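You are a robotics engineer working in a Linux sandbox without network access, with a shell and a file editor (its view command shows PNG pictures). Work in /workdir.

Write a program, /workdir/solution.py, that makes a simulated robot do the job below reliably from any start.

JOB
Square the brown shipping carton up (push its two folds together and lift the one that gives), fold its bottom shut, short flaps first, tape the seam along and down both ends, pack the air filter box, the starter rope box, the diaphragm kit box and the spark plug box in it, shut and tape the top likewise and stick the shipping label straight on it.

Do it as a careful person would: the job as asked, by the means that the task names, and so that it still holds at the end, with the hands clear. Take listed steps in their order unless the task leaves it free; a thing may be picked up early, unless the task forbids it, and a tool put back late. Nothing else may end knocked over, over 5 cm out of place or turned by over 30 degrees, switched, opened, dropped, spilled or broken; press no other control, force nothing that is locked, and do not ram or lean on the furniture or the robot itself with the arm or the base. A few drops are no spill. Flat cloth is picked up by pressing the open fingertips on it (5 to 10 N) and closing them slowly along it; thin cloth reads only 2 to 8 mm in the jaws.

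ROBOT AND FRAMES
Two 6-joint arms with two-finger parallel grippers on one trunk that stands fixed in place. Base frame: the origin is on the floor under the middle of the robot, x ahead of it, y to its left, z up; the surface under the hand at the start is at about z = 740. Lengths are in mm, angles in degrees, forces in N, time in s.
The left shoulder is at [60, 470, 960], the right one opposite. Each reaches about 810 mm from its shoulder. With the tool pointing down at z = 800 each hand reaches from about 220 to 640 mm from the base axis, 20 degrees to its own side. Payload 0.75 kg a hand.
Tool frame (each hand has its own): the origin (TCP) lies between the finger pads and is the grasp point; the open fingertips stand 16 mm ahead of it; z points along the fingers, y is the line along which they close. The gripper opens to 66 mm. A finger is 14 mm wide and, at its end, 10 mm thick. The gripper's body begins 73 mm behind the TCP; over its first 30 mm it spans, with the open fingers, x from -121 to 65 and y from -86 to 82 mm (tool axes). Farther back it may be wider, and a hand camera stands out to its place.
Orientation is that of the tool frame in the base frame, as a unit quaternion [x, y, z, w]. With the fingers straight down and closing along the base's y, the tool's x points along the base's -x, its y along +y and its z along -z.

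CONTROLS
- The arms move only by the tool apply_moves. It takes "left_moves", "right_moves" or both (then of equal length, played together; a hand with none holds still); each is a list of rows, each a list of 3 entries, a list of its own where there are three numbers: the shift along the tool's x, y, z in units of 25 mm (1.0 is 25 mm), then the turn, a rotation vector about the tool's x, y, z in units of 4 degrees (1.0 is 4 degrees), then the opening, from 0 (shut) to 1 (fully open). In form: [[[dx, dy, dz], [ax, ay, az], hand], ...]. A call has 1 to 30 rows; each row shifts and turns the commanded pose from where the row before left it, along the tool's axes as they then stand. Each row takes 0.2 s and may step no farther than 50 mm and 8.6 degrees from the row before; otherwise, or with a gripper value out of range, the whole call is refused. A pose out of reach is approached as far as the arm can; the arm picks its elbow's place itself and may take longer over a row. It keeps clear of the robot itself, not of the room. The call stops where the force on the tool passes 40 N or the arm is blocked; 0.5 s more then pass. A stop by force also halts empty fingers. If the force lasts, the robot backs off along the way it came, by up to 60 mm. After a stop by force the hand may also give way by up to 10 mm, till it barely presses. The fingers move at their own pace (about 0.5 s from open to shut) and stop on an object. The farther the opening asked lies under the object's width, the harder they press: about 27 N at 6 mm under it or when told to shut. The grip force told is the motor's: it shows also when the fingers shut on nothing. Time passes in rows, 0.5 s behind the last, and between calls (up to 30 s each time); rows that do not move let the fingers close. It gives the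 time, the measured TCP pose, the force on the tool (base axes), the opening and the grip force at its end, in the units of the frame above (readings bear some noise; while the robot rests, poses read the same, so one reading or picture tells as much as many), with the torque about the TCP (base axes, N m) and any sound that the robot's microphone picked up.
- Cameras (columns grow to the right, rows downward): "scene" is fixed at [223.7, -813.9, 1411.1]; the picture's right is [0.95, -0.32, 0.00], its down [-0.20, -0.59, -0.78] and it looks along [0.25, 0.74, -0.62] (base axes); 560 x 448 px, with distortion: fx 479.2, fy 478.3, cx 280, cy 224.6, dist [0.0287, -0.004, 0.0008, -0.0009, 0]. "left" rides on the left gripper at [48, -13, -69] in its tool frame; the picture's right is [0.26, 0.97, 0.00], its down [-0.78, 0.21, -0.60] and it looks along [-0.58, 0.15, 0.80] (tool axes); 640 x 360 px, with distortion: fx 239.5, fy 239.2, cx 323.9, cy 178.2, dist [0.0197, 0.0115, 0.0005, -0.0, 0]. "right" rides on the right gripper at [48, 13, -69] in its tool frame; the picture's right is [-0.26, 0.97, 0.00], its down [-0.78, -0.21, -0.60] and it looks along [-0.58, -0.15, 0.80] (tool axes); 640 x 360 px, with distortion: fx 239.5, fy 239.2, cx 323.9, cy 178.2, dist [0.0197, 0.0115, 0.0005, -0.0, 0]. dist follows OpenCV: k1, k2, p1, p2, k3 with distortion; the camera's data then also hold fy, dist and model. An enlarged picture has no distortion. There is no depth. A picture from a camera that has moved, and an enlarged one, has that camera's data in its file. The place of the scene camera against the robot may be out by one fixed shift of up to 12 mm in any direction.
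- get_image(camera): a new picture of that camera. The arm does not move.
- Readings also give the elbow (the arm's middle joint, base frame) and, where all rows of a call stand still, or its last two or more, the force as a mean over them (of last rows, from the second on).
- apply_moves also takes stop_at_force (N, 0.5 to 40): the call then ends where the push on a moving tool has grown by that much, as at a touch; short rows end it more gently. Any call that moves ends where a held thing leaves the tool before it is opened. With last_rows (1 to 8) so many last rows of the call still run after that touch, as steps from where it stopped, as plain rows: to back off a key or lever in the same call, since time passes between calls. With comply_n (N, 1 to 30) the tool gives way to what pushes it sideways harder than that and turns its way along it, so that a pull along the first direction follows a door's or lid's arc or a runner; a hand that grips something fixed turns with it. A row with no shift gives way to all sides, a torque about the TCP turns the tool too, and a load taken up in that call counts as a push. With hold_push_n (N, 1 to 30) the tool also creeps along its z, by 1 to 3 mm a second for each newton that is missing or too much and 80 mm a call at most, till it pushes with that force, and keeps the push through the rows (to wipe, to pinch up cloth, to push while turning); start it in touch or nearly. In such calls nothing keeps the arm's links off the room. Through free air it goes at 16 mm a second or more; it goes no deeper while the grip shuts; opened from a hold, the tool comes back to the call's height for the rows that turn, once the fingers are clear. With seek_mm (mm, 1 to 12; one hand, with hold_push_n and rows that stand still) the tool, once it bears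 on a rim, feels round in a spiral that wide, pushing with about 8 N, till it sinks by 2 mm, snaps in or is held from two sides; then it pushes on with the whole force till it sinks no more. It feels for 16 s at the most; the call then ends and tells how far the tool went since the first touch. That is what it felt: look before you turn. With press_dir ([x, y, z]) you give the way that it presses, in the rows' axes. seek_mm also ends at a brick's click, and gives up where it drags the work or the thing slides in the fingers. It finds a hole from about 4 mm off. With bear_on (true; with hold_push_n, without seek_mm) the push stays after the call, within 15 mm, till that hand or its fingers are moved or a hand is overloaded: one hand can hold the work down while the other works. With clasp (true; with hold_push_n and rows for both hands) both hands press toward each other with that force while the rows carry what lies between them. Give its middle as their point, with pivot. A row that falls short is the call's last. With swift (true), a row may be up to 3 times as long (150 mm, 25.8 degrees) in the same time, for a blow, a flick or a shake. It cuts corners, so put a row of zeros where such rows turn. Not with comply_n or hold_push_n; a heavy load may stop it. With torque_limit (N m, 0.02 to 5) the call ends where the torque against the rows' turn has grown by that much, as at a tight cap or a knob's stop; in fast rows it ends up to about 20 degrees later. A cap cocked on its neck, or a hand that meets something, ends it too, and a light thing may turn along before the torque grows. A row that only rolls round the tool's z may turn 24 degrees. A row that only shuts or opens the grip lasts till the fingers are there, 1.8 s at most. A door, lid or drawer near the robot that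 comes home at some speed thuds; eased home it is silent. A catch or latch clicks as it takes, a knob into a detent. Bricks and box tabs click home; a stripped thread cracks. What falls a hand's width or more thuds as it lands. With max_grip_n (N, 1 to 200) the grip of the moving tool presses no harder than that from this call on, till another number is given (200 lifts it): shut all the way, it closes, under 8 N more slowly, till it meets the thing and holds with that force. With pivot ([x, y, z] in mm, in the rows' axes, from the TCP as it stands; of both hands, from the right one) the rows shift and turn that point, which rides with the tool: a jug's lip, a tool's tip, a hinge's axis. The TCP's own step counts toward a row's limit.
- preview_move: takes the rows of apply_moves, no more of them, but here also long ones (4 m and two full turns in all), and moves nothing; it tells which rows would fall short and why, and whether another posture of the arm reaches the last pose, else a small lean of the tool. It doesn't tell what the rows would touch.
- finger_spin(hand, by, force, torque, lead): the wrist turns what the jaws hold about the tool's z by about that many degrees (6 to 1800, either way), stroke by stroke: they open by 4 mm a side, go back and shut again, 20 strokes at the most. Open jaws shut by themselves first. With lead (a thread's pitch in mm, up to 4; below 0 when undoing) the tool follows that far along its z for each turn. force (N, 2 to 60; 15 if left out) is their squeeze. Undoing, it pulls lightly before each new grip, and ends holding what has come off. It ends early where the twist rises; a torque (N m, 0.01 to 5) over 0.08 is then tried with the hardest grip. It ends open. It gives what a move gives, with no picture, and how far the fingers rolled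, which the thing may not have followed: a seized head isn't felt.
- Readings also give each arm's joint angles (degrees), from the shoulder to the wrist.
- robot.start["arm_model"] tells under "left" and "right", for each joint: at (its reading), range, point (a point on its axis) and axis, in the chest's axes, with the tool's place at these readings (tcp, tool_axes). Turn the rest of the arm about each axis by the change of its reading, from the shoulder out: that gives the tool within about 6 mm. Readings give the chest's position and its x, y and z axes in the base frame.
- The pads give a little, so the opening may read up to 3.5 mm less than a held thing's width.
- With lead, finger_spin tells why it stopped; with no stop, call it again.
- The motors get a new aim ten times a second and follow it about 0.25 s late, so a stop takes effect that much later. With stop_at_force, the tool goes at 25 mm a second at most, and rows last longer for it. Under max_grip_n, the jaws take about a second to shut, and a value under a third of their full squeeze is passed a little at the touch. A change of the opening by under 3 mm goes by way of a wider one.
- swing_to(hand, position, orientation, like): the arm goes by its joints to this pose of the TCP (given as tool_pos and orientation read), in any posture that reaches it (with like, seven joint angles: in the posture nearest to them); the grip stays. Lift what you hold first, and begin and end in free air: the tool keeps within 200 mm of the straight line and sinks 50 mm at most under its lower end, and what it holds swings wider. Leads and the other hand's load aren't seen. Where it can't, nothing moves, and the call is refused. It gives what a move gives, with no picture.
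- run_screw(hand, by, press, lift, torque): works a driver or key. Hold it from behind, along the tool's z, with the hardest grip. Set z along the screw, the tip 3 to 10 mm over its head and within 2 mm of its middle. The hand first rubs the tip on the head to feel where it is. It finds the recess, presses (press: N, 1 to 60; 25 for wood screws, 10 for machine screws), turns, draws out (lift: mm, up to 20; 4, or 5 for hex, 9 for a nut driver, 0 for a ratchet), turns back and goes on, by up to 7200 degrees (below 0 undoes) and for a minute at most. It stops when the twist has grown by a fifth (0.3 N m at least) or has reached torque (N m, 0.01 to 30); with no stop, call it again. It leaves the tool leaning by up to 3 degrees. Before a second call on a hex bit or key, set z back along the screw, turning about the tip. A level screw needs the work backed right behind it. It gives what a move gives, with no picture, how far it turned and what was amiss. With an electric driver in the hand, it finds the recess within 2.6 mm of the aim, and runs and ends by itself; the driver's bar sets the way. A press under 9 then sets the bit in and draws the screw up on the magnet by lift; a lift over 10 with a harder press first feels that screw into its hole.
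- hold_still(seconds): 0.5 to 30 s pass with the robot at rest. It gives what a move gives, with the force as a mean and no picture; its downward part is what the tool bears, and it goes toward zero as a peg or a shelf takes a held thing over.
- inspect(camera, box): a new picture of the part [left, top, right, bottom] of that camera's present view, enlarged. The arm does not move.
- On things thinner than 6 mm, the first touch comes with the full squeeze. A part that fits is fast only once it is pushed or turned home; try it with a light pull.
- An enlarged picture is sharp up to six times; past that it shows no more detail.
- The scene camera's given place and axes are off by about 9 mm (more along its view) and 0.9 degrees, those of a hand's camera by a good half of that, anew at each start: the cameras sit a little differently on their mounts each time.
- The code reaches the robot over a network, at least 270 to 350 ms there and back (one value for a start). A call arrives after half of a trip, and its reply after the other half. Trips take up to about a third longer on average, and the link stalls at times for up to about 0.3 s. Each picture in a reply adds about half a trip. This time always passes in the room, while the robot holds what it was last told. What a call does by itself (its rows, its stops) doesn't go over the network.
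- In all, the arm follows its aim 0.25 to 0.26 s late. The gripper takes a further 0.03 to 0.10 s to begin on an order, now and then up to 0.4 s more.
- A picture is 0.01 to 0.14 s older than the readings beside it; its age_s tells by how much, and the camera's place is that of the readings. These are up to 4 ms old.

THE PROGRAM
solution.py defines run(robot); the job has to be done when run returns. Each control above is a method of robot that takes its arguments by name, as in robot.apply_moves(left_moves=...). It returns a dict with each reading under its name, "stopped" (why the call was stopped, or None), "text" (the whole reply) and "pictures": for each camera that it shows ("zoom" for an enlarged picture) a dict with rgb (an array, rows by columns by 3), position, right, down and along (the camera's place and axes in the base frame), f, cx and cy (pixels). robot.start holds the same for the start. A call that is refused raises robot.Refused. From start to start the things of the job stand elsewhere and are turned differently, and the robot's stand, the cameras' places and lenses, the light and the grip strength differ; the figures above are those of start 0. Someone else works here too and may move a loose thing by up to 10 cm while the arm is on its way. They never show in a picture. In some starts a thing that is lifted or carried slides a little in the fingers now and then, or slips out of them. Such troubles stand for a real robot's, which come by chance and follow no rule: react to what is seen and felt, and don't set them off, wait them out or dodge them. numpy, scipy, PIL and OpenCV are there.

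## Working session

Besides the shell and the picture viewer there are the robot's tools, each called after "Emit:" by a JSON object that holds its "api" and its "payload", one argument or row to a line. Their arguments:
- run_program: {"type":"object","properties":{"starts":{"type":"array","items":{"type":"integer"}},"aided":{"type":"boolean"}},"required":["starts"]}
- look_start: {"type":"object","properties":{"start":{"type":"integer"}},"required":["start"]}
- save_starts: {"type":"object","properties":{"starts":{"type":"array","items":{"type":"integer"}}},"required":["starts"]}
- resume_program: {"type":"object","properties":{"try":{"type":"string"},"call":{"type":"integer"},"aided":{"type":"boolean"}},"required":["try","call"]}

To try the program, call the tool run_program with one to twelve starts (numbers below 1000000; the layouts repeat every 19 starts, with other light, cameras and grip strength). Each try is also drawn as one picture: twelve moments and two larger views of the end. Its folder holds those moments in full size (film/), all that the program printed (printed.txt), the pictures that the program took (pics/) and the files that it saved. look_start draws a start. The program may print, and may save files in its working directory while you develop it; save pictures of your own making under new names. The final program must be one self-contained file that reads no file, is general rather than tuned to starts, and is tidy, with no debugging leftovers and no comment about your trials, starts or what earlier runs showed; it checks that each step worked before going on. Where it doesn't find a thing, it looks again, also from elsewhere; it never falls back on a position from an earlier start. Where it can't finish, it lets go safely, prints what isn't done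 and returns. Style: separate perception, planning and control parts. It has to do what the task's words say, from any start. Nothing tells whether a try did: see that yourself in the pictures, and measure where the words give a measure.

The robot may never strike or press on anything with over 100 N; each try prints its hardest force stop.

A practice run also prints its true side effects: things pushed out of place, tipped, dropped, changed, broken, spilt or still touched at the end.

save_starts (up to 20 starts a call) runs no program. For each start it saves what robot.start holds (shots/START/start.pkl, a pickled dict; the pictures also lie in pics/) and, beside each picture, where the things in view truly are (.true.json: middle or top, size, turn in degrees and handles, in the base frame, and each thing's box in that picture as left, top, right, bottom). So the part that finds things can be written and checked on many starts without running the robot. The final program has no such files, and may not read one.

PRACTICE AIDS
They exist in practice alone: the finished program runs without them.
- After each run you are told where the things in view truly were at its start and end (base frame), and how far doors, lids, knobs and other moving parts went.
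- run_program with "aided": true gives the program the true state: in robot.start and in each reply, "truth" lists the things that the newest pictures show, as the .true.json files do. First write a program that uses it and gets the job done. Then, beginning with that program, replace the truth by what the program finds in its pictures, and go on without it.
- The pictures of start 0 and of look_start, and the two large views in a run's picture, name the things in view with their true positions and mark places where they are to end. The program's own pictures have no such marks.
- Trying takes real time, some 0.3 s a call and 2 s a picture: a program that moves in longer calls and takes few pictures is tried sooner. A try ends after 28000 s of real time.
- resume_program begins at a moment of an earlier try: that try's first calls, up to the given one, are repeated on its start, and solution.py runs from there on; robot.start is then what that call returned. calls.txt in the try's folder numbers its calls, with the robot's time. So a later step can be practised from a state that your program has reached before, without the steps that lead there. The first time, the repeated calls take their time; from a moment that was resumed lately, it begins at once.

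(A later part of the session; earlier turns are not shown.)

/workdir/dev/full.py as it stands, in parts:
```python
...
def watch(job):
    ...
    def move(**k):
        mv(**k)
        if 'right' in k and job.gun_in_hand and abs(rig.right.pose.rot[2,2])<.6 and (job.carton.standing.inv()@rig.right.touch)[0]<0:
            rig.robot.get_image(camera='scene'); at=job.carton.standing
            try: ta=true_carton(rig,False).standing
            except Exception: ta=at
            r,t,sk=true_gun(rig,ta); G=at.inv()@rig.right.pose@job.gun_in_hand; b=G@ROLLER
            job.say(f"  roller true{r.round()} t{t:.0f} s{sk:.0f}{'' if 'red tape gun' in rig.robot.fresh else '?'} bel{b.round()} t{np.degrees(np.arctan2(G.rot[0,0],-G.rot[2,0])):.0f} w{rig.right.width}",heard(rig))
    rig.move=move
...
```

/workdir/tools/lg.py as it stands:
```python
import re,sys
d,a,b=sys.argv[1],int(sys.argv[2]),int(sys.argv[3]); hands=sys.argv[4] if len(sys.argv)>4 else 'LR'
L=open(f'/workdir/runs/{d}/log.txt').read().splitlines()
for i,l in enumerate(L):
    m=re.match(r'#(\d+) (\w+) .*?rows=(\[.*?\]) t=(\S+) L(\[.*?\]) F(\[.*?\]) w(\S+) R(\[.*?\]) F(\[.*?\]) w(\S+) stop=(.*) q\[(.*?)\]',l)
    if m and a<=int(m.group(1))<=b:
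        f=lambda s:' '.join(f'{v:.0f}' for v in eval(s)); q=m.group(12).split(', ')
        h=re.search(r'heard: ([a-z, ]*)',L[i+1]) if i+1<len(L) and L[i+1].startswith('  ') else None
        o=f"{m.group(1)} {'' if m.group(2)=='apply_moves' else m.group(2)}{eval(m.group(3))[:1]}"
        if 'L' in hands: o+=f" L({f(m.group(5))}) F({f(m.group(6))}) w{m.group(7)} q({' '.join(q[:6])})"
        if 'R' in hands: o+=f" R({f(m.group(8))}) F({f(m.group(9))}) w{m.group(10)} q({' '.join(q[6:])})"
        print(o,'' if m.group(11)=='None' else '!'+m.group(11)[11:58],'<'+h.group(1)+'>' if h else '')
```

View /workdir/v/a.png

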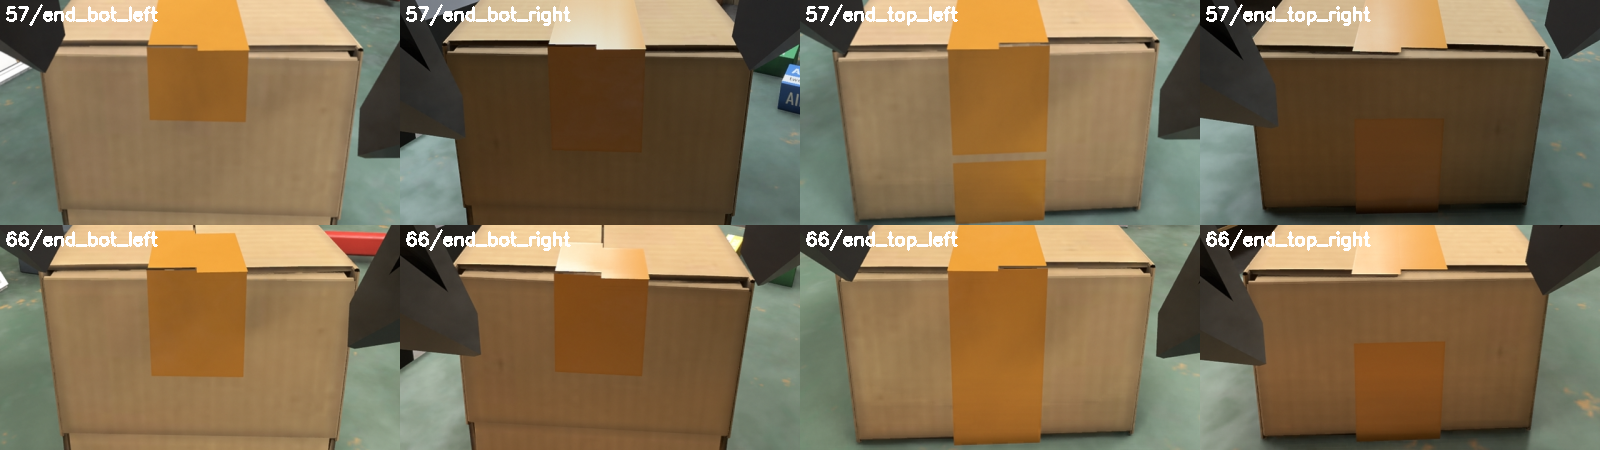

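```bash
cd /workdir; python3 tools/lg.py 076_start57 274 289 R | cut -c1-110; echo; python3 tools/lg.py 076_start66 283 295 R | cut -c1-110; echo;  python3 tools/lg.py 076_start66 369 379 R | cut -c1-110; echo; python3 tools/lg.py 076_start66 766 776 R | cut -c1-110; echo;  python3 tools/lg.py 076_start57 734 745 R | cut -c1-110; grep  "roller\|FAIL\|slip\|tape_seam" runs/076_start57/notes.txt | cut -c1-150 | tail -n +44 | sed 's/roller true//'
```

```text
275 [2] R(548 -249 1021) F(-0 1 -2) w21.8 q(28 23 122 -170 70 19)  
276 [1] R(548 -252 1018) F(1 1 -2) w21.8 q(28 23 122 -170 70 19)  
277 [1] R(546 -250 1016) F(1 1 -4) w21.8 q(28 23 123 -170 70 19)  
278 [1] R(546 -252 1015) F(4 1 -9) w21.8 q(28 23 123 -170 70 19)  
279 [5] R(535 -233 1018) F(7 -1 -8) w22.4 q(31 22 123 -167 71 19)  
280 [10] R(531 -224 1058) F(2 -4 -10) w23.7 q(32 16 122 -166 63 17)  
281 [2] R(530 -224 1066) F(3 -4 -10) w23.7 q(32 15 122 -166 62 17)  
282 [18] R(504 -168 1105) F(0 -0 -7) w21.8 q(38 12 119 -167 57 -3)  
283 [3] R(503 -168 1102) F(-2 -3 6) w22.0 q(39 12 119 -165 59 -5)  
284 [12] R(461 -92 1110) F(-1 -4 5) w22.0 q(50 14 114 -159 57 -19)  
285 [12] R(460 -91 1110) F(-2 -2 6) w22.0 q(50 14 114 -159 56 -19)  
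286 [5] R(460 -91 1110) F(-0 -2 7) w22.0 q(50 14 114 -159 56 -19)  
287 [23] R(364 61 1109) F(-1 -5 5) w21.7 q(69 24 96 -143 53 -58)  
289 [30] R(274 194 1034) F(-2 -8 -4) w21.7 q(81 43 72 -131 43 -105)  

283 [1] R(526 -266 1024) F(2 0 -2) w21.6 q(28 20 128 -169 75 18)  
284 [5] R(515 -246 1024) F(-0 -7 -3) w22.7 q(32 20 128 -166 76 18)  
285 [10] R(511 -238 1064) F(2 -5 -9) w23.8 q(33 13 127 -164 68 16)  <rip>
286 [2] R(512 -238 1076) F(2 -4 -10) w23.8 q(33 12 126 -164 66 15)  <rip>
287 [18] R(485 -182 1113) F(0 -0 -7) w22.3 q(41 9 122 -161 62 -8)  
288 [3] R(486 -181 1111) F(-2 -4 8) w22.2 q(41 10 122 -160 63 -8)  <rip>
289 [12] R(447 -102 1117) F(-3 -5 6) w21.9 q(53 12 116 -150 62 -26)  <snap, rip>
290 [12] R(447 -100 1118) F(-1 -2 6) w21.9 q(53 12 116 -150 62 -26)  
291 [5] R(447 -100 1117) F(-0 -2 7) w21.9 q(53 12 116 -150 62 -26)  
292 [23] R(368 56 1113) F(-0 -7 6) w21.7 q(71 26 93 -136 59 -65)  
294 [30] R(291 197 1038) F(-2 -9 -4) w21.7 q(81 47 64 -124 48 -114)  <snap>
295 [4] R(285 206 1023) F(-1 -9 -3) w21.7 q(81 50 62 -124 47 -120)  

369 [1] R(529 -266 1026) F(1 0 -0) w21.5 q(28 21 127 -170 76 19)  
370 [5] R(519 -246 1026) F(2 -4 -8) w22.4 q(31 21 127 -166 76 19)  <rip>
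371 [10] R(516 -237 1065) F(3 -4 -10) w23.5 q(33 14 126 -165 68 16)  <rip>
372 [2] R(515 -237 1076) F(1 -3 -9) w23.5 q(33 12 125 -164 66 16)  
373 [18] R(488 -182 1114) F(-1 -2 -6) w22.1 q(40 9 122 -160 62 -8)  
374 [3] R(489 -180 1111) F(-2 -4 7) w22.2 q(41 10 122 -160 63 -9)  <rip>
375 [12] R(452 -101 1117) F(-2 -4 5) w22.2 q(53 13 115 -150 62 -27)  <rip>
376 [12] R(451 -100 1118) F(-2 -3 5) w22.2 q(53 13 115 -150 62 -27)  
377 [5] R(451 -100 1117) F(-1 -2 5) w22.2 q(53 13 114 -150 62 -27)  
378 [23] R(373 59 1114) F(-1 -6 5) w22.1 q(71 27 91 -135 58 -65)  <snap, rip>

766 [2] R(521 -278 954) F(-4 -2 0) w21.5 q(28 33 128 -168 89 20)  
767 [1] R(523 -277 952) F(-4 -2 -1) w21.5 q(28 34 127 -167 89 20)  
768 [5] R(513 -251 950) F(-1 -4 -2) w22.9 q(32 34 127 -164 88 21)  <rip>
769 [11] R(508 -238 993) F(6 -1 -10) w24.8 q(34 26 127 -162 82 19)  <snap, rip>
770 [3] R(508 -237 1008) F(6 -1 -9) w24.9 q(34 23 128 -162 79 18)  
771 [19] R(486 -190 1038) F(0 -0 -8) w21.8 q(41 20 126 -159 76 -5)  
772 [3] R(488 -188 1035) F(-2 -4 7) w21.8 q(42 21 125 -158 77 -6)  <snap, rip>
773 [12] R(453 -109 1041) F(-1 -4 6) w21.8 q(53 24 118 -149 75 -22)  <rip, rip>
774 [13] R(453 -108 1041) F(-2 -4 6) w21.8 q(53 24 117 -149 75 -22)  <rip>
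775 [5] R(453 -108 1041) F(-1 -4 6) w21.8 q(53 24 117 -149 75 -22)  
776 [23] R(383 56 1038) F(-1 -5 5) w21.8 q(70 36 92 -136 67 -60)  <rip, rip, rip>

734 [1] R(523 -270 944) F(1 0 -3) w21.8 q(28 34 127 -168 86 20)  
735 [1] R(522 -269 943) F(2 1 -1) w21.8 q(28 34 127 -168 86 21)  
736 [5] R(511 -246 945) F(-2 -4 -1) w23.0 q(32 34 127 -165 86 22)  
737 [11] R(505 -233 983) F(5 -1 -11) w24.6 q(35 26 128 -163 79 19)  <rip>
738 [3] R(505 -232 996) F(5 -2 -9) w24.7 q(35 24 128 -163 77 19)  
739 [19] R(482 -182 1029) F(-1 -1 -9) w21.4 q(42 20 126 -160 74 -5)  
740 [3] R(484 -181 1026) F(-2 -3 7) w22.0 q(42 21 125 -158 75 -6)  <snap, rip>
741 [12] R(448 -101 1033) F(-2 -5 10) w22.0 q(54 24 118 -150 73 -21)  <rip, rip>
742 [13] R(448 -100 1033) F(-0 -3 9) w22.0 q(54 24 118 -150 73 -21)  
743 [5] R(448 -100 1033) F(-1 -2 9) w22.0 q(54 24 118 -150 73 -21)  
744 [23] R(373 67 1026) F(-2 -6 7) w22.8 q(71 37 92 -137 65 -60)  <rip, rip, rip>
[745 t1622 c172]   [-53.   6.  63.] t29 s0 bel[-69.   1.  59.] t25 w22.8 737:rip 740:snap, rip 741:rip, rip 744:rip, rip, rip
[748 t1630 c172]   [-128.    4.   36.] t63 s1 bel[-126.    2.   41.] t66 w21.7 746:rip, rip
[750 t1632 c172]   [-128.    4.   26.] t65 s1 bel[-126.    2.   31.] t67 w21.7 
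[752 t1635 c172]   [-125.   -5.   10.] t68 s3 bel[-121.   -5.   21.] t72 w22.9 
[754 t1636 c172]   [-128.   -4.    9.] t68 s4 bel[-119.   -5.   29.] t75 w23.0 753:snap, rip
[756 t1638 c173]   [-127.   -3.   11.] t69 s4 bel[-116.   -4.   40.] t79 w24.0 
[758 t1640 c173]   [-127.   -7.   10.] t71 s4 bel[-116.   -6.   41.] t81 w24.4 757:rip
[760 t1642 c173]   [-127.    5.   -3.] t63 s3 bel[-112.    1.   27.] t74 w24.4 
[766 t1667 c174] gun_slip  8.257011802013494
[770 t1676 c175] gun_slip  94.82976890873445
[774 t1682 c177] gun_slip  63.37257920483284
[778 t1689 c180] gun_slip  23.153961552821936
[784 t1698 c180] tape_seam  true K[426 -33 792] y-65 Z[0 0] c88 B[90 90 90 90] T[90 90 90 90] err [-2.  1.  1.] -0.1 
[790 t1708 c181] FAIL in check_tape the tape is missing on the left end
[830 t1791 c194] gun_slip  4.790637940433722
[832 t1798 c194] gun_slip  0.881372829920418
[846 t1830 c195]   [-47.   7.  63.] t31 s1 bel[-66.   3.  57.] t25 w23.4 838:rip 841:snap, rip 842:rip, rip 845:rip, rip, rip
[849 t1839 c195]   [-113.    4.   62.] t70 s1 bel[-121.    5.   51.] t66 w22.9 847:rip, rip
[851 t1841 c195]   [-128.    4.   25.] t64 s2 bel[-126.    3.   30.] t66 w21.8 
[853 t1844 c195]   [-127.   -1.   14.] t65 s3 bel[-122.   -1.   26.] t69 w22.4 
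[855 t1845 c195]   [-126.   -2.    6.] t66 s3 bel[-119.   -3.   23.] t71 w23.1 
[857 t1847 c195]   [-126.   -3.    2.] t66 s4 bel[-115.   -4.   29.] t75 w23.8 856:snap, rip
[859 t1848 c195]   [-126.   -2.    7.] t68 s4 bel[-112.   -3.   40.] t79 w24.9 
[861 t1850 c195]   [-127.   -6.    3.] t69 s6 bel[-111.   -7.   45.] t83 w26.0 
[863 t1852 c195]   [-128.    7.  -15.] t59 s4 bel[-105.    3.   25.] t74 w26.0 
[869 t1878 c196] gun_slip  10.172857148259874
[874 t1889 c199] gun_slip  79.69564029080034
[879 t1897 c202] gun_slip  62.08096554152998
[883 t1904 c204] gun_slip  42.97583842521931
[889 t1914 c205] tape_seam  true K[552 -50 792] y-133 Z[0 0] c88 B[90 90 90 90] T[90 90 90 90] err [-124.   20.    1.] 67.3 
[895 t1924 c207] FAIL in check_tape the tape is missing on the left end
[934 t2005 c220] gun_slip  2.0848961023117343
[936 t2013 c220] gun_slip  4.651084809902759
[950 t2044 c221]   [-45.   9.  64.] t31 s0 bel[-64.   5.  57.] t25 w23.4 941:rip 942:snap, rip 945:snap, rip 946:rip, rip 949:rip, rip
[953 t2053 c221]   [-109.    6.   64.] t69 s2 bel[-118.    6.   50.] t64 w22.9 
[955 t2055 c221]   [-109.    6.   64.] t72 s2 bel[-119.    7.   50.] t68 w23.1 954:snap, rip
[957 t2056 c221]   [-131.    5.   29.] t63 s1 bel[-130.    5.   32.] t64 w21.8 
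[959 t2059 c221]   [-127.    1.   20.] t66 s2 bel[-125.    1.   27.] t68 w21.9 
[961 t2060 c221]   [-127.   -0.   14.] t66 s2 bel[-122.   -1.   25.] t70 w22.5 
[963 t2062 c221]   [-126.   -0.   17.] t68 s2 bel[-118.   -1.   34.] t74 w23.4 
[965 t2064 c221]   [-126.    1.   21.] t69 s2 bel[-116.    0.   48.] t79 w24.1 
[967 t2065 c221]   [-126.   -2.   24.] t73 s3 bel[-115.   -3.   56.] t83 w24.7 966:rip
[969 t2068 c221]   [-127.   -6.   23.] t75 s5 bel[-114.   -5.   65.] t89 w25.7 
[971 t2070 c221]   [-127.    5.   -7.] t64 s4 bel[-107.    3.   33.] t78 w25.7 
[978 t2096 c222] gun_slip  6.316721343970497
[982 t2106 c225] gun_slip  46.42311949211525
[987 t2113 c227] gun_slip  54.43089804085101
[992 t2120 c228] gun_slip  46.756817679589744
[998 t2129 c228] tape_seam  true K[559 -51 792] y-133 Z[0 0] c88 B[90 90 90 90] T[90 90 90 90] err [-127.   24.    1.] 67.4 
```

```bash
cd /workdir; for f in runs/073_start*/notes.txt runs/074_start*/notes.txt; do echo $f; grep "GRIP\|pitch" $f | sed 's/^\[[^]]*\] *//' | awk '/GRIP/{printf "\n%s%s%s ",$2,$3,$4} /pitch/{ if($1=="shut") printf "shut %s %s%s%s | ",$2,$4,$5,$6; else if($1!="open") printf "%s:%s ",substr($1,1,2),substr($2,6)}'; echo; done
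```

```text
runs/073_start57/notes.txt

(22,-62) shut pitch0 hd[1.-1. | li:13 wa:32 
(22,-54) shut pitch0 hd[-0.0.-0.] | li:3 wa:11 
(22,-46) shut pitch3 hd[-12.-9.-15.] | li:3 wa:4 re:4 ti:4 ba:4 
(30,-62,-4) shut pitch0 hd[-3.-1.-2.] | li:8 wa:19 
(12,-54,-13) shut pitch0 hd[-1.-0.-0.] | li:9 wa:19 
(22,-38) shut pitch2 hd[-8.-7. | li:3 wa:3 re:3 ti:3 ba:3 
runs/073_start76/notes.txt

(12,-62) shut pitch0 hd[1.-1. | li:10 wa:22 
(12,-54) shut pitch0 hd[-4.-1.-0.] | li:6 wa:7 
runs/074_start57/notes.txt

(15,-36,8) shut pitch0 hd[0.-0. | li:0 wa:0 re:1 ti:1 ba:0 
(15,-40,8) shut pitch0 hd[-0.0.1.] | li:1 wa:0 re:1 ti:1 ba:1 
(15,-33,8) shut pitch-0 hd[-0.-0.0.] | li:1 wa:-0 re:0 ti:0 ba:-1 
(15,-36,4) shut pitch1 hd[-2.2.-2.] | li:2 wa:3 re:2 ti:3 ba:0 
(30,-42,9) shut pitch1 hd[-2.1.-4.] | li:32 wa:33 
runs/074_start76/notes.txt

(22,-38,8) shut pitch-0 hd[5.-1. | li:0 wa:0 re:3 ti:4 ba:3 
(22,-42,8) shut pitch-0 hd[2.-1. | li:0 wa:0 re:0 ti:1 ba:1 
(22,-35,8) shut pitch0 hd[0.-1. | li:0 wa:1 re:1 ti:1 ba:1 
(22,-38,4) shut pitch1 hd[-4.1.-4.] | li:3 wa:3 re:3 ti:3 ba:2 
(22,-38,12) shut pitch0 hd[-2.-0.-0.] | li:3 wa:6 re:19 ti:20 
```

```bash
cd /workdir; wc -l src/*.py dev/lib.py; cat tools/build.sh; cat solution.py; ls runs | tail -20
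```

```text
   361 src/a_geometry.py
   305 src/b_camera.py
   356 src/c_things.py
   277 src/d_control.py
   694 src/e_plan.py
   954 src/f_job.py
  2947 dev/lib.py
  5894 total
#!/bin/bash
cd /workdir; cat src/[a-z]_*.py > dev/lib.py
import sys; sys.path.insert(0,'/workdir/dev')
from full import *
def run(robot): drive(robot,cls=Probe)
071_start41
071_start42
071_start47
071_start57
072_start45
072_start48
072_start54
072_start66
072_start74
072_start76
073_start57
073_start76
074_start57
074_start76
075_start54
075_start57
075_start66
075_start74
076_start57
076_start66
```

```bash
cd /workdir; cat src/f_job.py | sed -n 1,520p
```

```text
# ======================================================================================
# The job: getting about and looking
# ======================================================================================

class NoWay(Failure):
    """No route was found, and nothing has moved."""


# Fits to a picture that shows too little raise the last two.
MISHAPS = (Failure, ValueError, cv2.error)


class Bench:
    """What is known of the things on the table, and how the hands get about and look at them."""

    def __init__(self, rig):
        self.rig = rig
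        self.table = self.bare = self.flat = self.carton = self.gun = self.label = None
        self.views, self.board, self.boxes, self.tumbled, self.guesses = [], [], {}, set(), []

    def blocks(self, *without):
        """Blocks for all things but the named ones."""
        blocks = {name: [box] for name, box in self.boxes.items()}
        blocks["board"] = self.board if self.table else UNSEEN
        if self.flat:
            blocks["flat"] = [(self.flat @ FLAT_BLOCK[0], FLAT_BLOCK[1])]
        if self.carton:
            blocks["carton"] = list(self.carton.panels().values())
        blocks["gun"] = self.gun_blocks()
        if self.label:
            blocks["feeder"] = [(self.label @ Pose(FEEDER), FEEDER_HALF), (self.label, LABEL_HALF)]
        return [block for name in blocks if name not in without for block in blocks[name]]

    def gun_blocks(self):
        return [(self.gun @ pose, half) for pose, half in GUN_BLOCKS] if self.gun else []

    def space(self, *without, arms=False):
        return Space(self.blocks(*without), self.rig.arms.values() if arms else ())

    def go(self, hand, goal, opening=None, like=UPRIGHT_WRIST):
        """Takes a hand through free space to a pose or a posture."""
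        arm = self.rig.arms[hand]
        posture = arm.solve(goal, like) if isinstance(goal, Pose) else goal
        if posture is None:
            raise Failure(f"the {hand} hand cannot reach {goal.pos.round()}")
        track = route(arm, posture, self.space(arms=True), opening=max(arm.opening, opening or 0))
        if track is None:
            raise NoWay(f"the {hand} hand has no free way to {arm.pose_at(posture).pos.round()}")
        arm.trim = np.zeros(6)
        self.rig.travel(hand, track, opening)

    def rest(self, *hands):
        for hand in hands:
            if np.abs(self.rig.arms[hand].aim - rest_posture(hand)).max() > 5:
                self.go(hand, rest_posture(hand))

    def look_at(self, hand, target, distance, dip=55, turn=0):
        """The hand's picture of the target; None if it holds something, or has no free place to take it from."""
        arm, azimuth = self.rig.arms[hand], bearing(target - shoulder(hand)) + turn
        if len(arm.load):
            return None
        for posture in itertools.islice(viewpoints(arm, target, distance, azimuth, dip, self.space(arms=True)), 0, 9, 4):
            with contextlib.suppress(NoWay):
                self.go(hand, posture, FULL_OPENING)
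                return self.rig.look(hand)
        return None

    def search(self, what, find, targets, hands, distance):
        """Looks at the targets from one place after another, till find makes something of a picture."""
        for (dip, turn, farther), target, hand in itertools.product(VIEWPOINTS, targets, hands):
            view = self.look_at(hand, target, farther * distance, dip, turn)
            found = view and find(view)
            if found:
                return found
        raise Failure(f"{what} was not found")

    def calibrate_arms(self):
        """Finds the flat carton, and from many pictures of it how the arms and cameras truly lie."""
        rig, views = self.rig, []
        self.rest(*HANDS)
        flat = self.search("the flat carton", find_flat, [vec(400, -70, TABLE)], ("right", "left"), 420)
        self.rest("left")
        for hand in ("right", "left"):
            for posture in calibration_postures(rig.arms[hand], flat @ (FLAT_MIDDLE, 0, 5)):
                self.go(hand, posture)
                views.append(rig.look(hand))
            self.rest(hand)
        calibrations, flat, shares = calibrate(views, flat)
        if any(sum(share > 0.15 for view, share in zip(views, shares) if view.hand == hand) < 5 for hand in HANDS):
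            raise Failure("the pictures of the flat carton do not agree")
        for hand in HANDS:
            rig.arms[hand].set_calibration(calibrations[hand])
        for view in views:
            view.pose = calibrations[view.hand].camera(view.told, view.read, view.joints)
        self.flat, self.views = flat, views

    def survey(self):
        """Finds the boxes, the label, the tape gun, the board and the bare table."""
        lefts = [vec(330, 450, TABLE), vec(480, 320, TABLE), vec(600, 80, TABLE)]
        rights = [vec(620, -200, TABLE), self.flat.pos + (70, -400, 0)]
        views = [self.look_at("left", target, 370, 62) for target in lefts]
        self.rest("left")
        views += [self.look_at("right", target, 370, 55) for target in rights]
        self.rest("right")
        views = [view for view in views if view]

        def nearest(find, place=lambda found: found.pos):
            """What find gives for the picture that was taken nearest to the thing."""
            for pictures in (views, self.views):
                found = [(np.linalg.norm(place(thing) - view.pose.pos), thing) for view in pictures for thing in [find(view)] if thing]
                if found:
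                    return min(found, key=lambda pair: pair[0])[1]
            return None

        self.label = nearest(find_label) or self.search("the label", find_label, rights, ("right",), 330)
        self.gun = nearest(find_gun) or self.search("the tape gun", find_gun, rights[::-1], ("right",), 330)
        for name in BOXES:
            find = functools.partial(find_box, name=name, others=self.gun_blocks())
            self.boxes[name] = nearest(find, lambda box: box[0].pos) or self.search(f"the {name}", find, lefts[::-1], ("left",), 300)
        self.table = TableMap(views + self.views)
        self.bare = self.table.usable(self.blocks("board", "gun", "feeder"))
        self.board = self.table.board(self.blocks("board"))

    def see_box(self, name, view=None):
        """Finds a box again near where it was. Given a picture, it looks elsewhere only if that shows it gone."""
        before, half = self.boxes[name]
        find = functools.partial(find_box, name=name, near=before.pos, tumbled=name in self.tumbled, others=self.gun_blocks())
        found = view and find(view)
        if found or not view or gone_from(view, [before @ corners(half)]):
            pose, half = found or self.search(f"the {name}", find, [before.pos], ("left",), 260)
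            self.boxes[name] = on_table(*pose.pos[:2], before.yaw + wrap(pose.yaw - before.yaw, 180), pose.pos[2]), half

    def see_flat(self):
        def find(view):
            rough = refine_flat([view], self.flat) or find_flat(view)
            return rough and refine_flat([view], rough)

        self.flat = self.search("the flat carton", find, [self.flat @ (FLAT_MIDDLE, 0, 0)], ("right", "left"), 380)

    def see_carton(self, hands=HANDS):
        """Finds the carton again, as it is thought to stand or in one of the other guesses, and gives the pictures."""
        views = []
        for dip, turn, farther in VIEWPOINTS[:3]:
            views += filter(None, [self.look_at(hand, self.carton.pose.pos, 370 * farther, dip - 12, turn) for hand in hands])
            found = views and find_carton(views, [self.carton, *self.guesses])
            if found:
                self.carton, self.guesses = found, []
                return views
        raise Failure("the carton was not found")

    def see_gun(self):
        self.gun = self.search("the tape gun", functools.partial(find_gun, near=self.gun), [self.gun.pos], ("right",), 270)

    def see_fallen_gun(self):
        """Looks about for the gun's red, and then finds its pose from afar and from near, each time in two pictures."""
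        def spot(view):
            places = [place for place in red_places(view) if all(off_block(place, *box) > 30 for box in self.boxes.values())]
            return sorted(places, key=lambda place: np.linalg.norm(place - self.gun.pos))

        def find(view):
            views.append(view)
            return len(views) > 1 and find_fallen_gun(views[-2:], target)

        about = [vec(x, y, TABLE) for x, y in ((380, -600), (600, -620), (600, -350), (330, -300))]
        target = self.search("the tape gun", spot, [self.gun @ (HANDLE / 2), *about], ("right",), 400)[0]
        for distance in (380, 300):
            views = []
            self.gun = self.search("the tape gun", find, [target], ("right",), distance)
            target = self.gun @ (HANDLE / 2)

    def expect_carton(self, *hands):
        """Makes sure, from where the hands are, that the carton has not been moved."""
        if any(gone_from(self.rig.look(hand), self.carton.parts()) for hand in hands):
            raise Failure("the carton is no longer where it was")


# ======================================================================================
# The job: its steps
# ======================================================================================

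DRAG_FORCE, SLIDE_FORCE, CLASP_FORCE, FOLD_FORCE, HOLD_FORCE = 8.0, 6.0, 12.0, 5.0, 16.0
WALL_FORCE, SEAM_FORCE, DAB_FORCE = 6.0, 8.0, 6.0
GUN_WIDTH, FIRST_PRY, LEAST_SLIP = 2 * HANDLE_HALF[1] + 2, 0.6, 14.0


def planned(plan, purpose):
    if plan is None:
        raise Failure(f"there is no way to {purpose}")
    return plan


class Job(Bench):
    """The steps of the job. Each begins by looking, so that it can be tried again after a mishap."""

    def __init__(self, rig):
        super().__init__(rig)
        self.gun_home = self.style = self.gun_in_hand = self.gun_view = self.box_in_hand = self.label_roll = None
        self.overbend, self.slip_limit = OVERBEND, LEAST_SLIP
        self.piles = {1: FLOOR, -1: FLOOR}

    def holds(self, hand, width):
        return -4.5 < self.rig.arms[hand].width - width < 3

    # ---- Boxes ----

    def take_box(self, name, choose):
        """Lifts a box with the left hand, by the grip that choose gives for it as it lies. False if it has none."""
        rig, arm = self.rig, self.rig.left
        if self.box_in_hand:
            self.put_box_down()
        for _ in range(4):
            chosen = choose(self.boxes[name])
            if chosen is None:
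                return False
            grip, posture = chosen
            self.go("left", posture, FULL_OPENING)
            rig.settle("left")
            self.see_box(name, rig.look("left"))
            pose, half = self.boxes[name]
            if max(np.divide(arm.goal.gap((pose @ grip).advanced(-75)), (15, 12))) < 1:
                break
        else:
            raise Failure(f"the {name} is not where the hand comes for it")
        rig.move(left=[(pose @ grip).advanced(-30)], openings={"left": box_opening(half)})
        rig.settle("left")
        rig.move(left=[pose @ grip], step=10)
        rig.grip("left", 0)
        if not self.holds("left", 2 * half[1]):
            raise Failure(f"the {name} was missed")
        del self.boxes[name]
        self.box_in_hand, arm.load = (name, half, grip), grip.inv() @ corners(half)
        rig.move(left=[(pose @ grip).shifted(55 * UP)])
        return True

    def let_box_go(self, opening):
        if not self.holds("left", 2 * self.box_in_hand[1][1]):
            raise Failure(f"the {self.box_in_hand[0]} has slipped")
        self.rig.grip("left", opening)
        self.box_in_hand, self.rig.left.load = None, ()

    def put_box_down(self, keep_free=()):
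        """Puts the held box on bare table, outside those blocks."""
        rig, (name, half, grip) = self.rig, self.box_in_hand
        areas = [grown(self.bare, -inset) & ~self.table.covered_by([*keep_free, WORK_ZONE], margin)
                 for inset, margin in ((3, 12), (2, -20), (1, -40))] + [grown(self.bare, -1)]
        later = Space([*self.blocks("flat", "carton"), *packing_blocks()])
        pose = next(filter(None, (plan_parking(rig.left, half, grip, self.table, free, self.space(), later) for free in areas)), None)
        if pose is None:
            raise Failure(f"there is no room to put the {name} down")
        self.go("left", (pose @ grip).shifted(55 * UP))
        rig.move(left=[(pose @ grip).shifted(12 * UP)])
        rig.settle("left")
        rig.move(left=[pose @ grip], step=5)
        self.let_box_go(box_opening(half))
        self.boxes[name] = pose, half
        rig.move(left=[(pose @ grip).shifted(55 * UP)])

    def drag_box(self, hand, start, end, way):
        """Draws a box along with a fingertip on its top."""
        rig, press = self.rig, -DRAG_FORCE * UP
        rig.move(**{hand: [start, (start, press), (start, press + 2 * way), (end, press + 4 * way)]}, step=8, partly=True)
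        for pull in (6, 8, 10):
            if (end.pos - rig.arms[hand].pose.pos) @ way < 8:
                break
            rig.move(**{hand: [(end, press + (pull - 1) * way), (end, press + pull * way)]}, partly=True)
        rig.move(**{hand: [(end, press + 2 * way), (end, press), end, end.shifted(40 * UP)]}, step=8, partly=True)

    def shove_box(self, hand, start, end, way):
        """Shoves a box along with the side of the fingers."""
        self.rig.move(**{hand: [start, end, end.shifted(-12 * way), end.shifted(45 * UP - 12 * way)]}, step=7, partly=True)

    def fetch_box(self, name, rather_shove):
        """Gets a box that is too far for a grip nearer to the left arm, if need be with the flat carton giving way."""
        rig = self.rig
        self.see_box(name)
        pose, half = self.boxes[name]
        means = [("left", dragging, DRAG_REACH + 14, self.drag_box), ("right", dragging, DRAG_REACH, self.drag_box)]
        means.insert(0 if rather_shove else 2, ("right", shoving, SHOVE_REACH, self.shove_box))
        stretches = [(hand, functools.partial(dragging, steady=steady), FULL_REACH, self.drag_box) for steady in (1.4, 1.0, 0.5) for hand in HANDS]
        for without, (hand, touching, reach, stroke) in (way for these in (means, stretches) for way in itertools.product(((), ("flat",)), these)):
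            plan = plan_stroke(rig.arms[hand], touching, reach, (pose, half), self.space(name, *without))
            if plan:
                break
        start, end, shift = planned(plan, f"get at the {name}")
        self.rest(*(other for other in HANDS if other != hand))
        self.go(hand, start.shifted(45 * UP), 0)
        rig.move(**{hand: [start.shifted(10 * UP)]})
        rig.settle(hand)
        self.boxes[name] = pose.shifted(shift / 2), half
        self.tumbled.add(name)
        stroke(hand, start, end, unit(shift))
        self.rest("right")
        self.see_box(name)

    def park_box(self, name, keep_free=()):
        """Puts a box where it is out of the way and the left hand can take it upright."""
        def choose(box):
            return next(box_grips(self.rig.left, box, self.space(name, "flat"), ANY_LEAN), None)

        for strokes in range(8):
            if self.take_box(name, choose):
                return self.put_box_down(keep_free)
            self.fetch_box(name, rather_shove=strokes >= 2 and off_shoulder("left", self.boxes[name][0].pos) > DRAG_REACH)
        raise Failure(f"the {name} stays out of reach")

    def clear_boxes(self):
        """Moves the boxes that lie in the carton's way, or too far to be packed from there; the nearest first.

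        The flat carton is slid toward the robot to make way for one that the right hand has to shove.
        """
        distances = {name: off_shoulder("left", pose.pos) for name, (pose, _) in self.boxes.items()}
        names = sorted(distances, key=distances.get)
        wished = self.flat.shifted(min(NEAREST_FLAT + 8 - self.flat.pos[0], 0) * X) if distances[names[-1]] > DRAG_REACH + 20 else self.flat
        place = plan_raising(self.rig.arms, wished, self.space("flat", *BOXES)) or self.flat
        keep_free = [(place @ BRACING_LANE[0], BRACING_LANE[1])] + [(pose @ FLAT_BLOCK[0], FLAT_BLOCK[1] + 12) for pose in (self.flat, place)]
        zones = Space([(pose, half + (0, 0, 100)) for pose, half in [*keep_free, WORK_ZONE]])
        far = [name for name in names if not any(box_grips(self.rig.left, self.boxes[name], self.space(name)))]
        for name in names:
            pose, half = self.boxes[name]
            if distances[name] > DRAG_REACH + 20 and place.pos[0] < self.flat.pos[0] - 20 and flat_passes(self.flat, place, self.space("flat")):
                self.see_flat()
                self.slide_flat(place)
                self.see_flat()
            hinders = any(pose.gap(self.boxes[other][0])[0] < 220 for other in far if names.index(other) >= names.index(name))
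            if hinders or zones.off(footprint(pose, half)).min() < 2:
                self.park_box(name, keep_free)

    def pack(self, name):
        rig, arm = self.rig, self.rig.left
        if name in self.tumbled and self.is_packed(name):
            self.boxes.pop(name, None)
            return
        self.see_carton(("right",))
        at, end = self.carton.standing, PILE_END[name]

        def over(half):
            drop = at @ packing_pose(half, end, self.piles[end])
            return Pose((*drop.pos[:2], at.pos[2] + 150 + half[2]), drop.rot)

        def choose(box):
            there = arm.solve(over(box[1]), UPRIGHT_WRIST, room=-90)
            return min(box_grips(arm, box, self.space(name)), key=lambda pair: np.abs(pair[1] - there).sum(), default=None)

        if not self.take_box(name, choose):
            self.park_box(name)
            if not self.take_box(name, choose):
                raise Failure(f"the {name} cannot be taken upright")
        half = self.box_in_hand[1]
        if self.piles[end] + 2 * half[2] > SHORT_HINGE - CARD:
            end = -end
        drop = at @ packing_pose(half, end, self.piles[end])
        self.go("left", over(half))
        self.expect_carton("right")
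        rig.move(left=[drop.shifted(45 * UP)])
        rig.settle("left")
        rig.move(left=[drop], step=10)
        self.let_box_go(FULL_OPENING)
        self.piles[end] += 2 * half[2] + 2
        rig.move(left=[over(half).shifted(-15 * UP)])
        if not (box_in_carton(rig.look("left"), name, self.carton) or self.is_packed(name)):
            self.lose_box(name, half)
            raise Failure(f"the {name} is not in the carton")

    def is_packed(self, name):
        view = self.look_at("left", self.carton.pose.pos, 300, 80)
        return bool(view) and box_in_carton(view, name, self.carton)

    def lose_box(self, name, half):
        """Notes that a box has fallen from the left hand, so that it is looked for under it."""
        self.boxes[name] = on_table(*self.rig.left.pose.pos[:2], z=TABLE + half[2]), half
        self.tumbled.add(name)
        self.box_in_hand, self.rig.left.load = None, ()

    # ---- Squaring up ----

    def slide_flat(self, place):
        """Both open hands press on the flat carton and slide it to that place."""
        rig, press = self.rig, -SLIDE_FORCE * UP
        holds = {hand: plan_sliding(rig.arms[hand], (self.flat, place), self.space("flat")) for hand in HANDS}
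        starts, ends = ({hand: flat @ holds[hand] for hand in HANDS} for flat in (self.flat, place))
        for hand in HANDS:
            self.go(hand, starts[hand].shifted(45 * UP), BRACE_OPENING)
        rig.settle(*HANDS)
        pull = 0.4 * SLIDE_FORCE * unit(place.pos - self.flat.pos + 1e-6 * UP)
        rig.move(**{hand: [starts[hand], (starts[hand], press), (starts[hand], press + pull), (ends[hand], press + pull), ends[hand],
                           ends[hand].shifted(45 * UP)] for hand in HANDS}, step=8, turn=2)
        self.flat = place

    def place_flat(self):
        """Gets the flat carton to where there is room to raise it."""
        for tries_left in (2, 1, 0):
            self.see_flat()
            space = self.space("flat")
            if self.flat.pos[0] > NEAREST_FLAT - 10 and raising_room(self.rig.arms, self.flat, space) > (10 if tries_left == 2 else 4):
                return
            place = plan_raising(self.rig.arms, self.flat, space)
            if place is None or not tries_left:
                raise Failure("there is no room to raise the carton")
            self.slide_flat(place)

    def press_folds(self, front, *stages, step=20.0, lean=26.0):
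        """Moves both hands on the lying carton. A stage is its corner angle, the force between the
        folds, the downward force of the left and of the right hand, and how far both stand back."""
        stations = {"left": [], "right": []}
        for corner, squeeze, left_down, right_down, back in stages:
            across = squeeze * front.rot @ unit((HALF_LENGTH + HALF_WIDTH * cosd(corner), 0, HALF_WIDTH * sind(corner)))
            stations["left"].append((front @ bracing(corner, back), across * (1, 1, 0) - left_down * UP))
            stations["right"].append((front @ raising(corner, back, lean), -across - right_down * UP))
        self.rig.left.contact = LOWER_TIP if stages[0][0] <= 55 else UPPER_TIP
        self.rig.move(**stations, step=step)
        return np.linalg.norm(self.rig.left.touch - self.rig.right.touch)

    def reach_folds(self, front, corner, back):
        self.go("left", (front @ bracing(corner, back)).shifted(50 * UP), BRACE_OPENING)
        self.go("right", (front @ raising(corner, back)).shifted(50 * UP), 0)
        self.rig.settle(*HANDS)

    def lift_fold(self, lean, force):
        """Pushes the two folds together and lifts the right one. True if the carton has begun to open."""
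        front = self.flat
        self.reach_folds(front, 0, 6)
        if any(gone_from(self.rig.look(hand), [front @ FLAT_FACE]) for hand in HANDS):
            return False
        self.press_folds(front, (0, 0, 0, 0, 6), (0, 0, 3, 7, 6), (0, 0, 3, 7, 6), lean=lean, step=12)
        span = self.press_folds(front, *((0, part * force, 3, 3, 0) for part in (0.25, 0.5, 0.75, 1, 1)), lean=lean)
        change = self.press_folds(front, (0, force, 3, 0, 0), (12, force, 4, 0, 0), (16, 14, 5, 0, 0), (20, 14, 5, 0, 0), lean=lean, step=7) - span
        if -18 < change < -4.5:
            self.flat, self.carton = None, Carton.lying(front, 20)
            return True
        self.press_folds(front, (20, 4, 2, 0, 0), (6, 0, 0, 0, 12), lean=lean, step=7)
        self.rig.left.contact = TIP * UP
        self.rig.move(**{hand: [arm.goal.shifted(60 * UP)] for hand, arm in self.rig.arms.items()}, partly=True)
        return False

    def bend_past_square(self):
        """With both hands on the carton, raises it so far past square that it springs back to square."""
        def stage(corner):
            return (corner, np.interp(corner, (20, 32, 44, 56, 100, 135), (12, 8, 5, 4, 5, 7)), np.interp(corner, (20, 32, 44, 56), (5, 4, 2, 0)),
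                    np.interp(corner, (105, 120, 135), (0, 4, 8)), 0)

        front, first, last, reached = self.carton.front, self.carton.corner, self.overbend - 10, 0
        for _, part in itertools.groupby(np.linspace(first, last, int(last - first) // 4 + 1)[1:], key=lambda corner: corner <= 55):
            self.press_folds(front, *map(stage, part))
        for _ in range(5):
            before, reached = reached, corner_past_square(self.rig.right.touch[2] - TABLE)
            if reached > self.overbend - 1 or reached < before + 0.5:
                break
            last += np.clip(0.8 * (self.overbend - reached), 2, 4)
            self.press_folds(front, stage(last))
        self.carton = Carton.lying(front, 86)
        self.press_folds(front, *[(corner, 0, 0, stage(corner)[3] / 2, 0) for corner in np.linspace(last, 95, 14)])
        self.rig.move(left=[front @ bracing(95, 15)], right=[front @ raising(95, 45)], step=3)
        self.rig.left.contact = TIP * UP
        self.see_carton()

    def square_up(self):
        if self.carton:
            self.guesses = [Carton.lying(self.carton.front, corner) for corner in (2, 20, 40, 60, 86)]
            self.see_carton()
            if self.carton.corner < 10:
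                self.flat, self.carton = self.carton.front, None
        if self.flat:
            for lean, force in ((26, 16), (32, 18), (22, 20)):
                self.place_flat()
                if self.lift_fold(lean, force):
                    break
            else:
                raise Failure("the carton's fold does not lift")
            self.bend_past_square()
        for _ in range(3):
            front, corner = self.carton.front, self.carton.corner
            if corner >= SQUARE:
                return
            self.overbend = MOST_OVERBEND
            self.reach_folds(front, corner, 20)
            self.press_folds(front, (corner, 0, 0, 0, 20), (corner, 0, 0, 0, 0), step=8)
            self.bend_past_square()
        if self.carton.corner < SQUARE - 5:
            raise Failure("the carton springs back")

    # ---- Carrying the carton ----

    def carry(self, x, y, yaw, roll):
        """Clasps the carton by its end walls and sets it down at that place, rolled so. False if the arms cannot."""
        rig, carton = self.rig, self.carton
        goal = Carton.resting(x, y, yaw, roll, carton.flaps)
        path = carry_path(carton, goal.pose)
        plans = {hand: plan_clasp(rig.arms[hand], carton, path, self.space("carton")) for hand in HANDS}
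        if None in plans.values():
            return False

        def stations(poses, back=0.0, force=0.0):
            return {hand: [(pose @ hold.shifted(-back * SIDE[hand] * X), SIDE[hand] * force * pose.rot[:, 0]) for pose in poses]
                    for hand, (hold, _) in plans.items()}

        for hand, (_, posture) in plans.items():
            self.go(hand, posture, CLASP_OPENING)
        rig.settle(*HANDS)
        self.expect_carton(*HANDS)
        rig.move(**stations([carton.pose], 2), step=10)
        rig.move(**stations([carton.pose] * 2, 0, CLASP_FORCE))
        self.carton, self.guesses = carton.moved(goal.pose), [carton]
        rig.move(**stations(path, 0, CLASP_FORCE))
        rig.move(**stations([goal.pose], 2))
        rig.move(**stations([goal.pose], 30), step=10)
        self.see_carton()
        return True

    def bring(self, x, y, yaw, roll):
        """Carries the carton to that place, if need be by way of one that is easy for both arms."""
        if not (self.carry(x, y, yaw, roll) or self.carry(*EASY_SPOT, self.carton.roll) and self.carry(x, y, yaw, roll)):
            raise Failure("the hands cannot carry the carton to its place")

    def bring_to_seal(self, roll):
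        """Stands the carton where both arms reach for shutting and taping it."""
        arms, style = self.rig.arms, self.style
        spot = planned(plan_sealing(arms, roll, self.carton.flaps, style, self.space("carton")), "stand the carton for taping")
        aim = vec(*spot)
```

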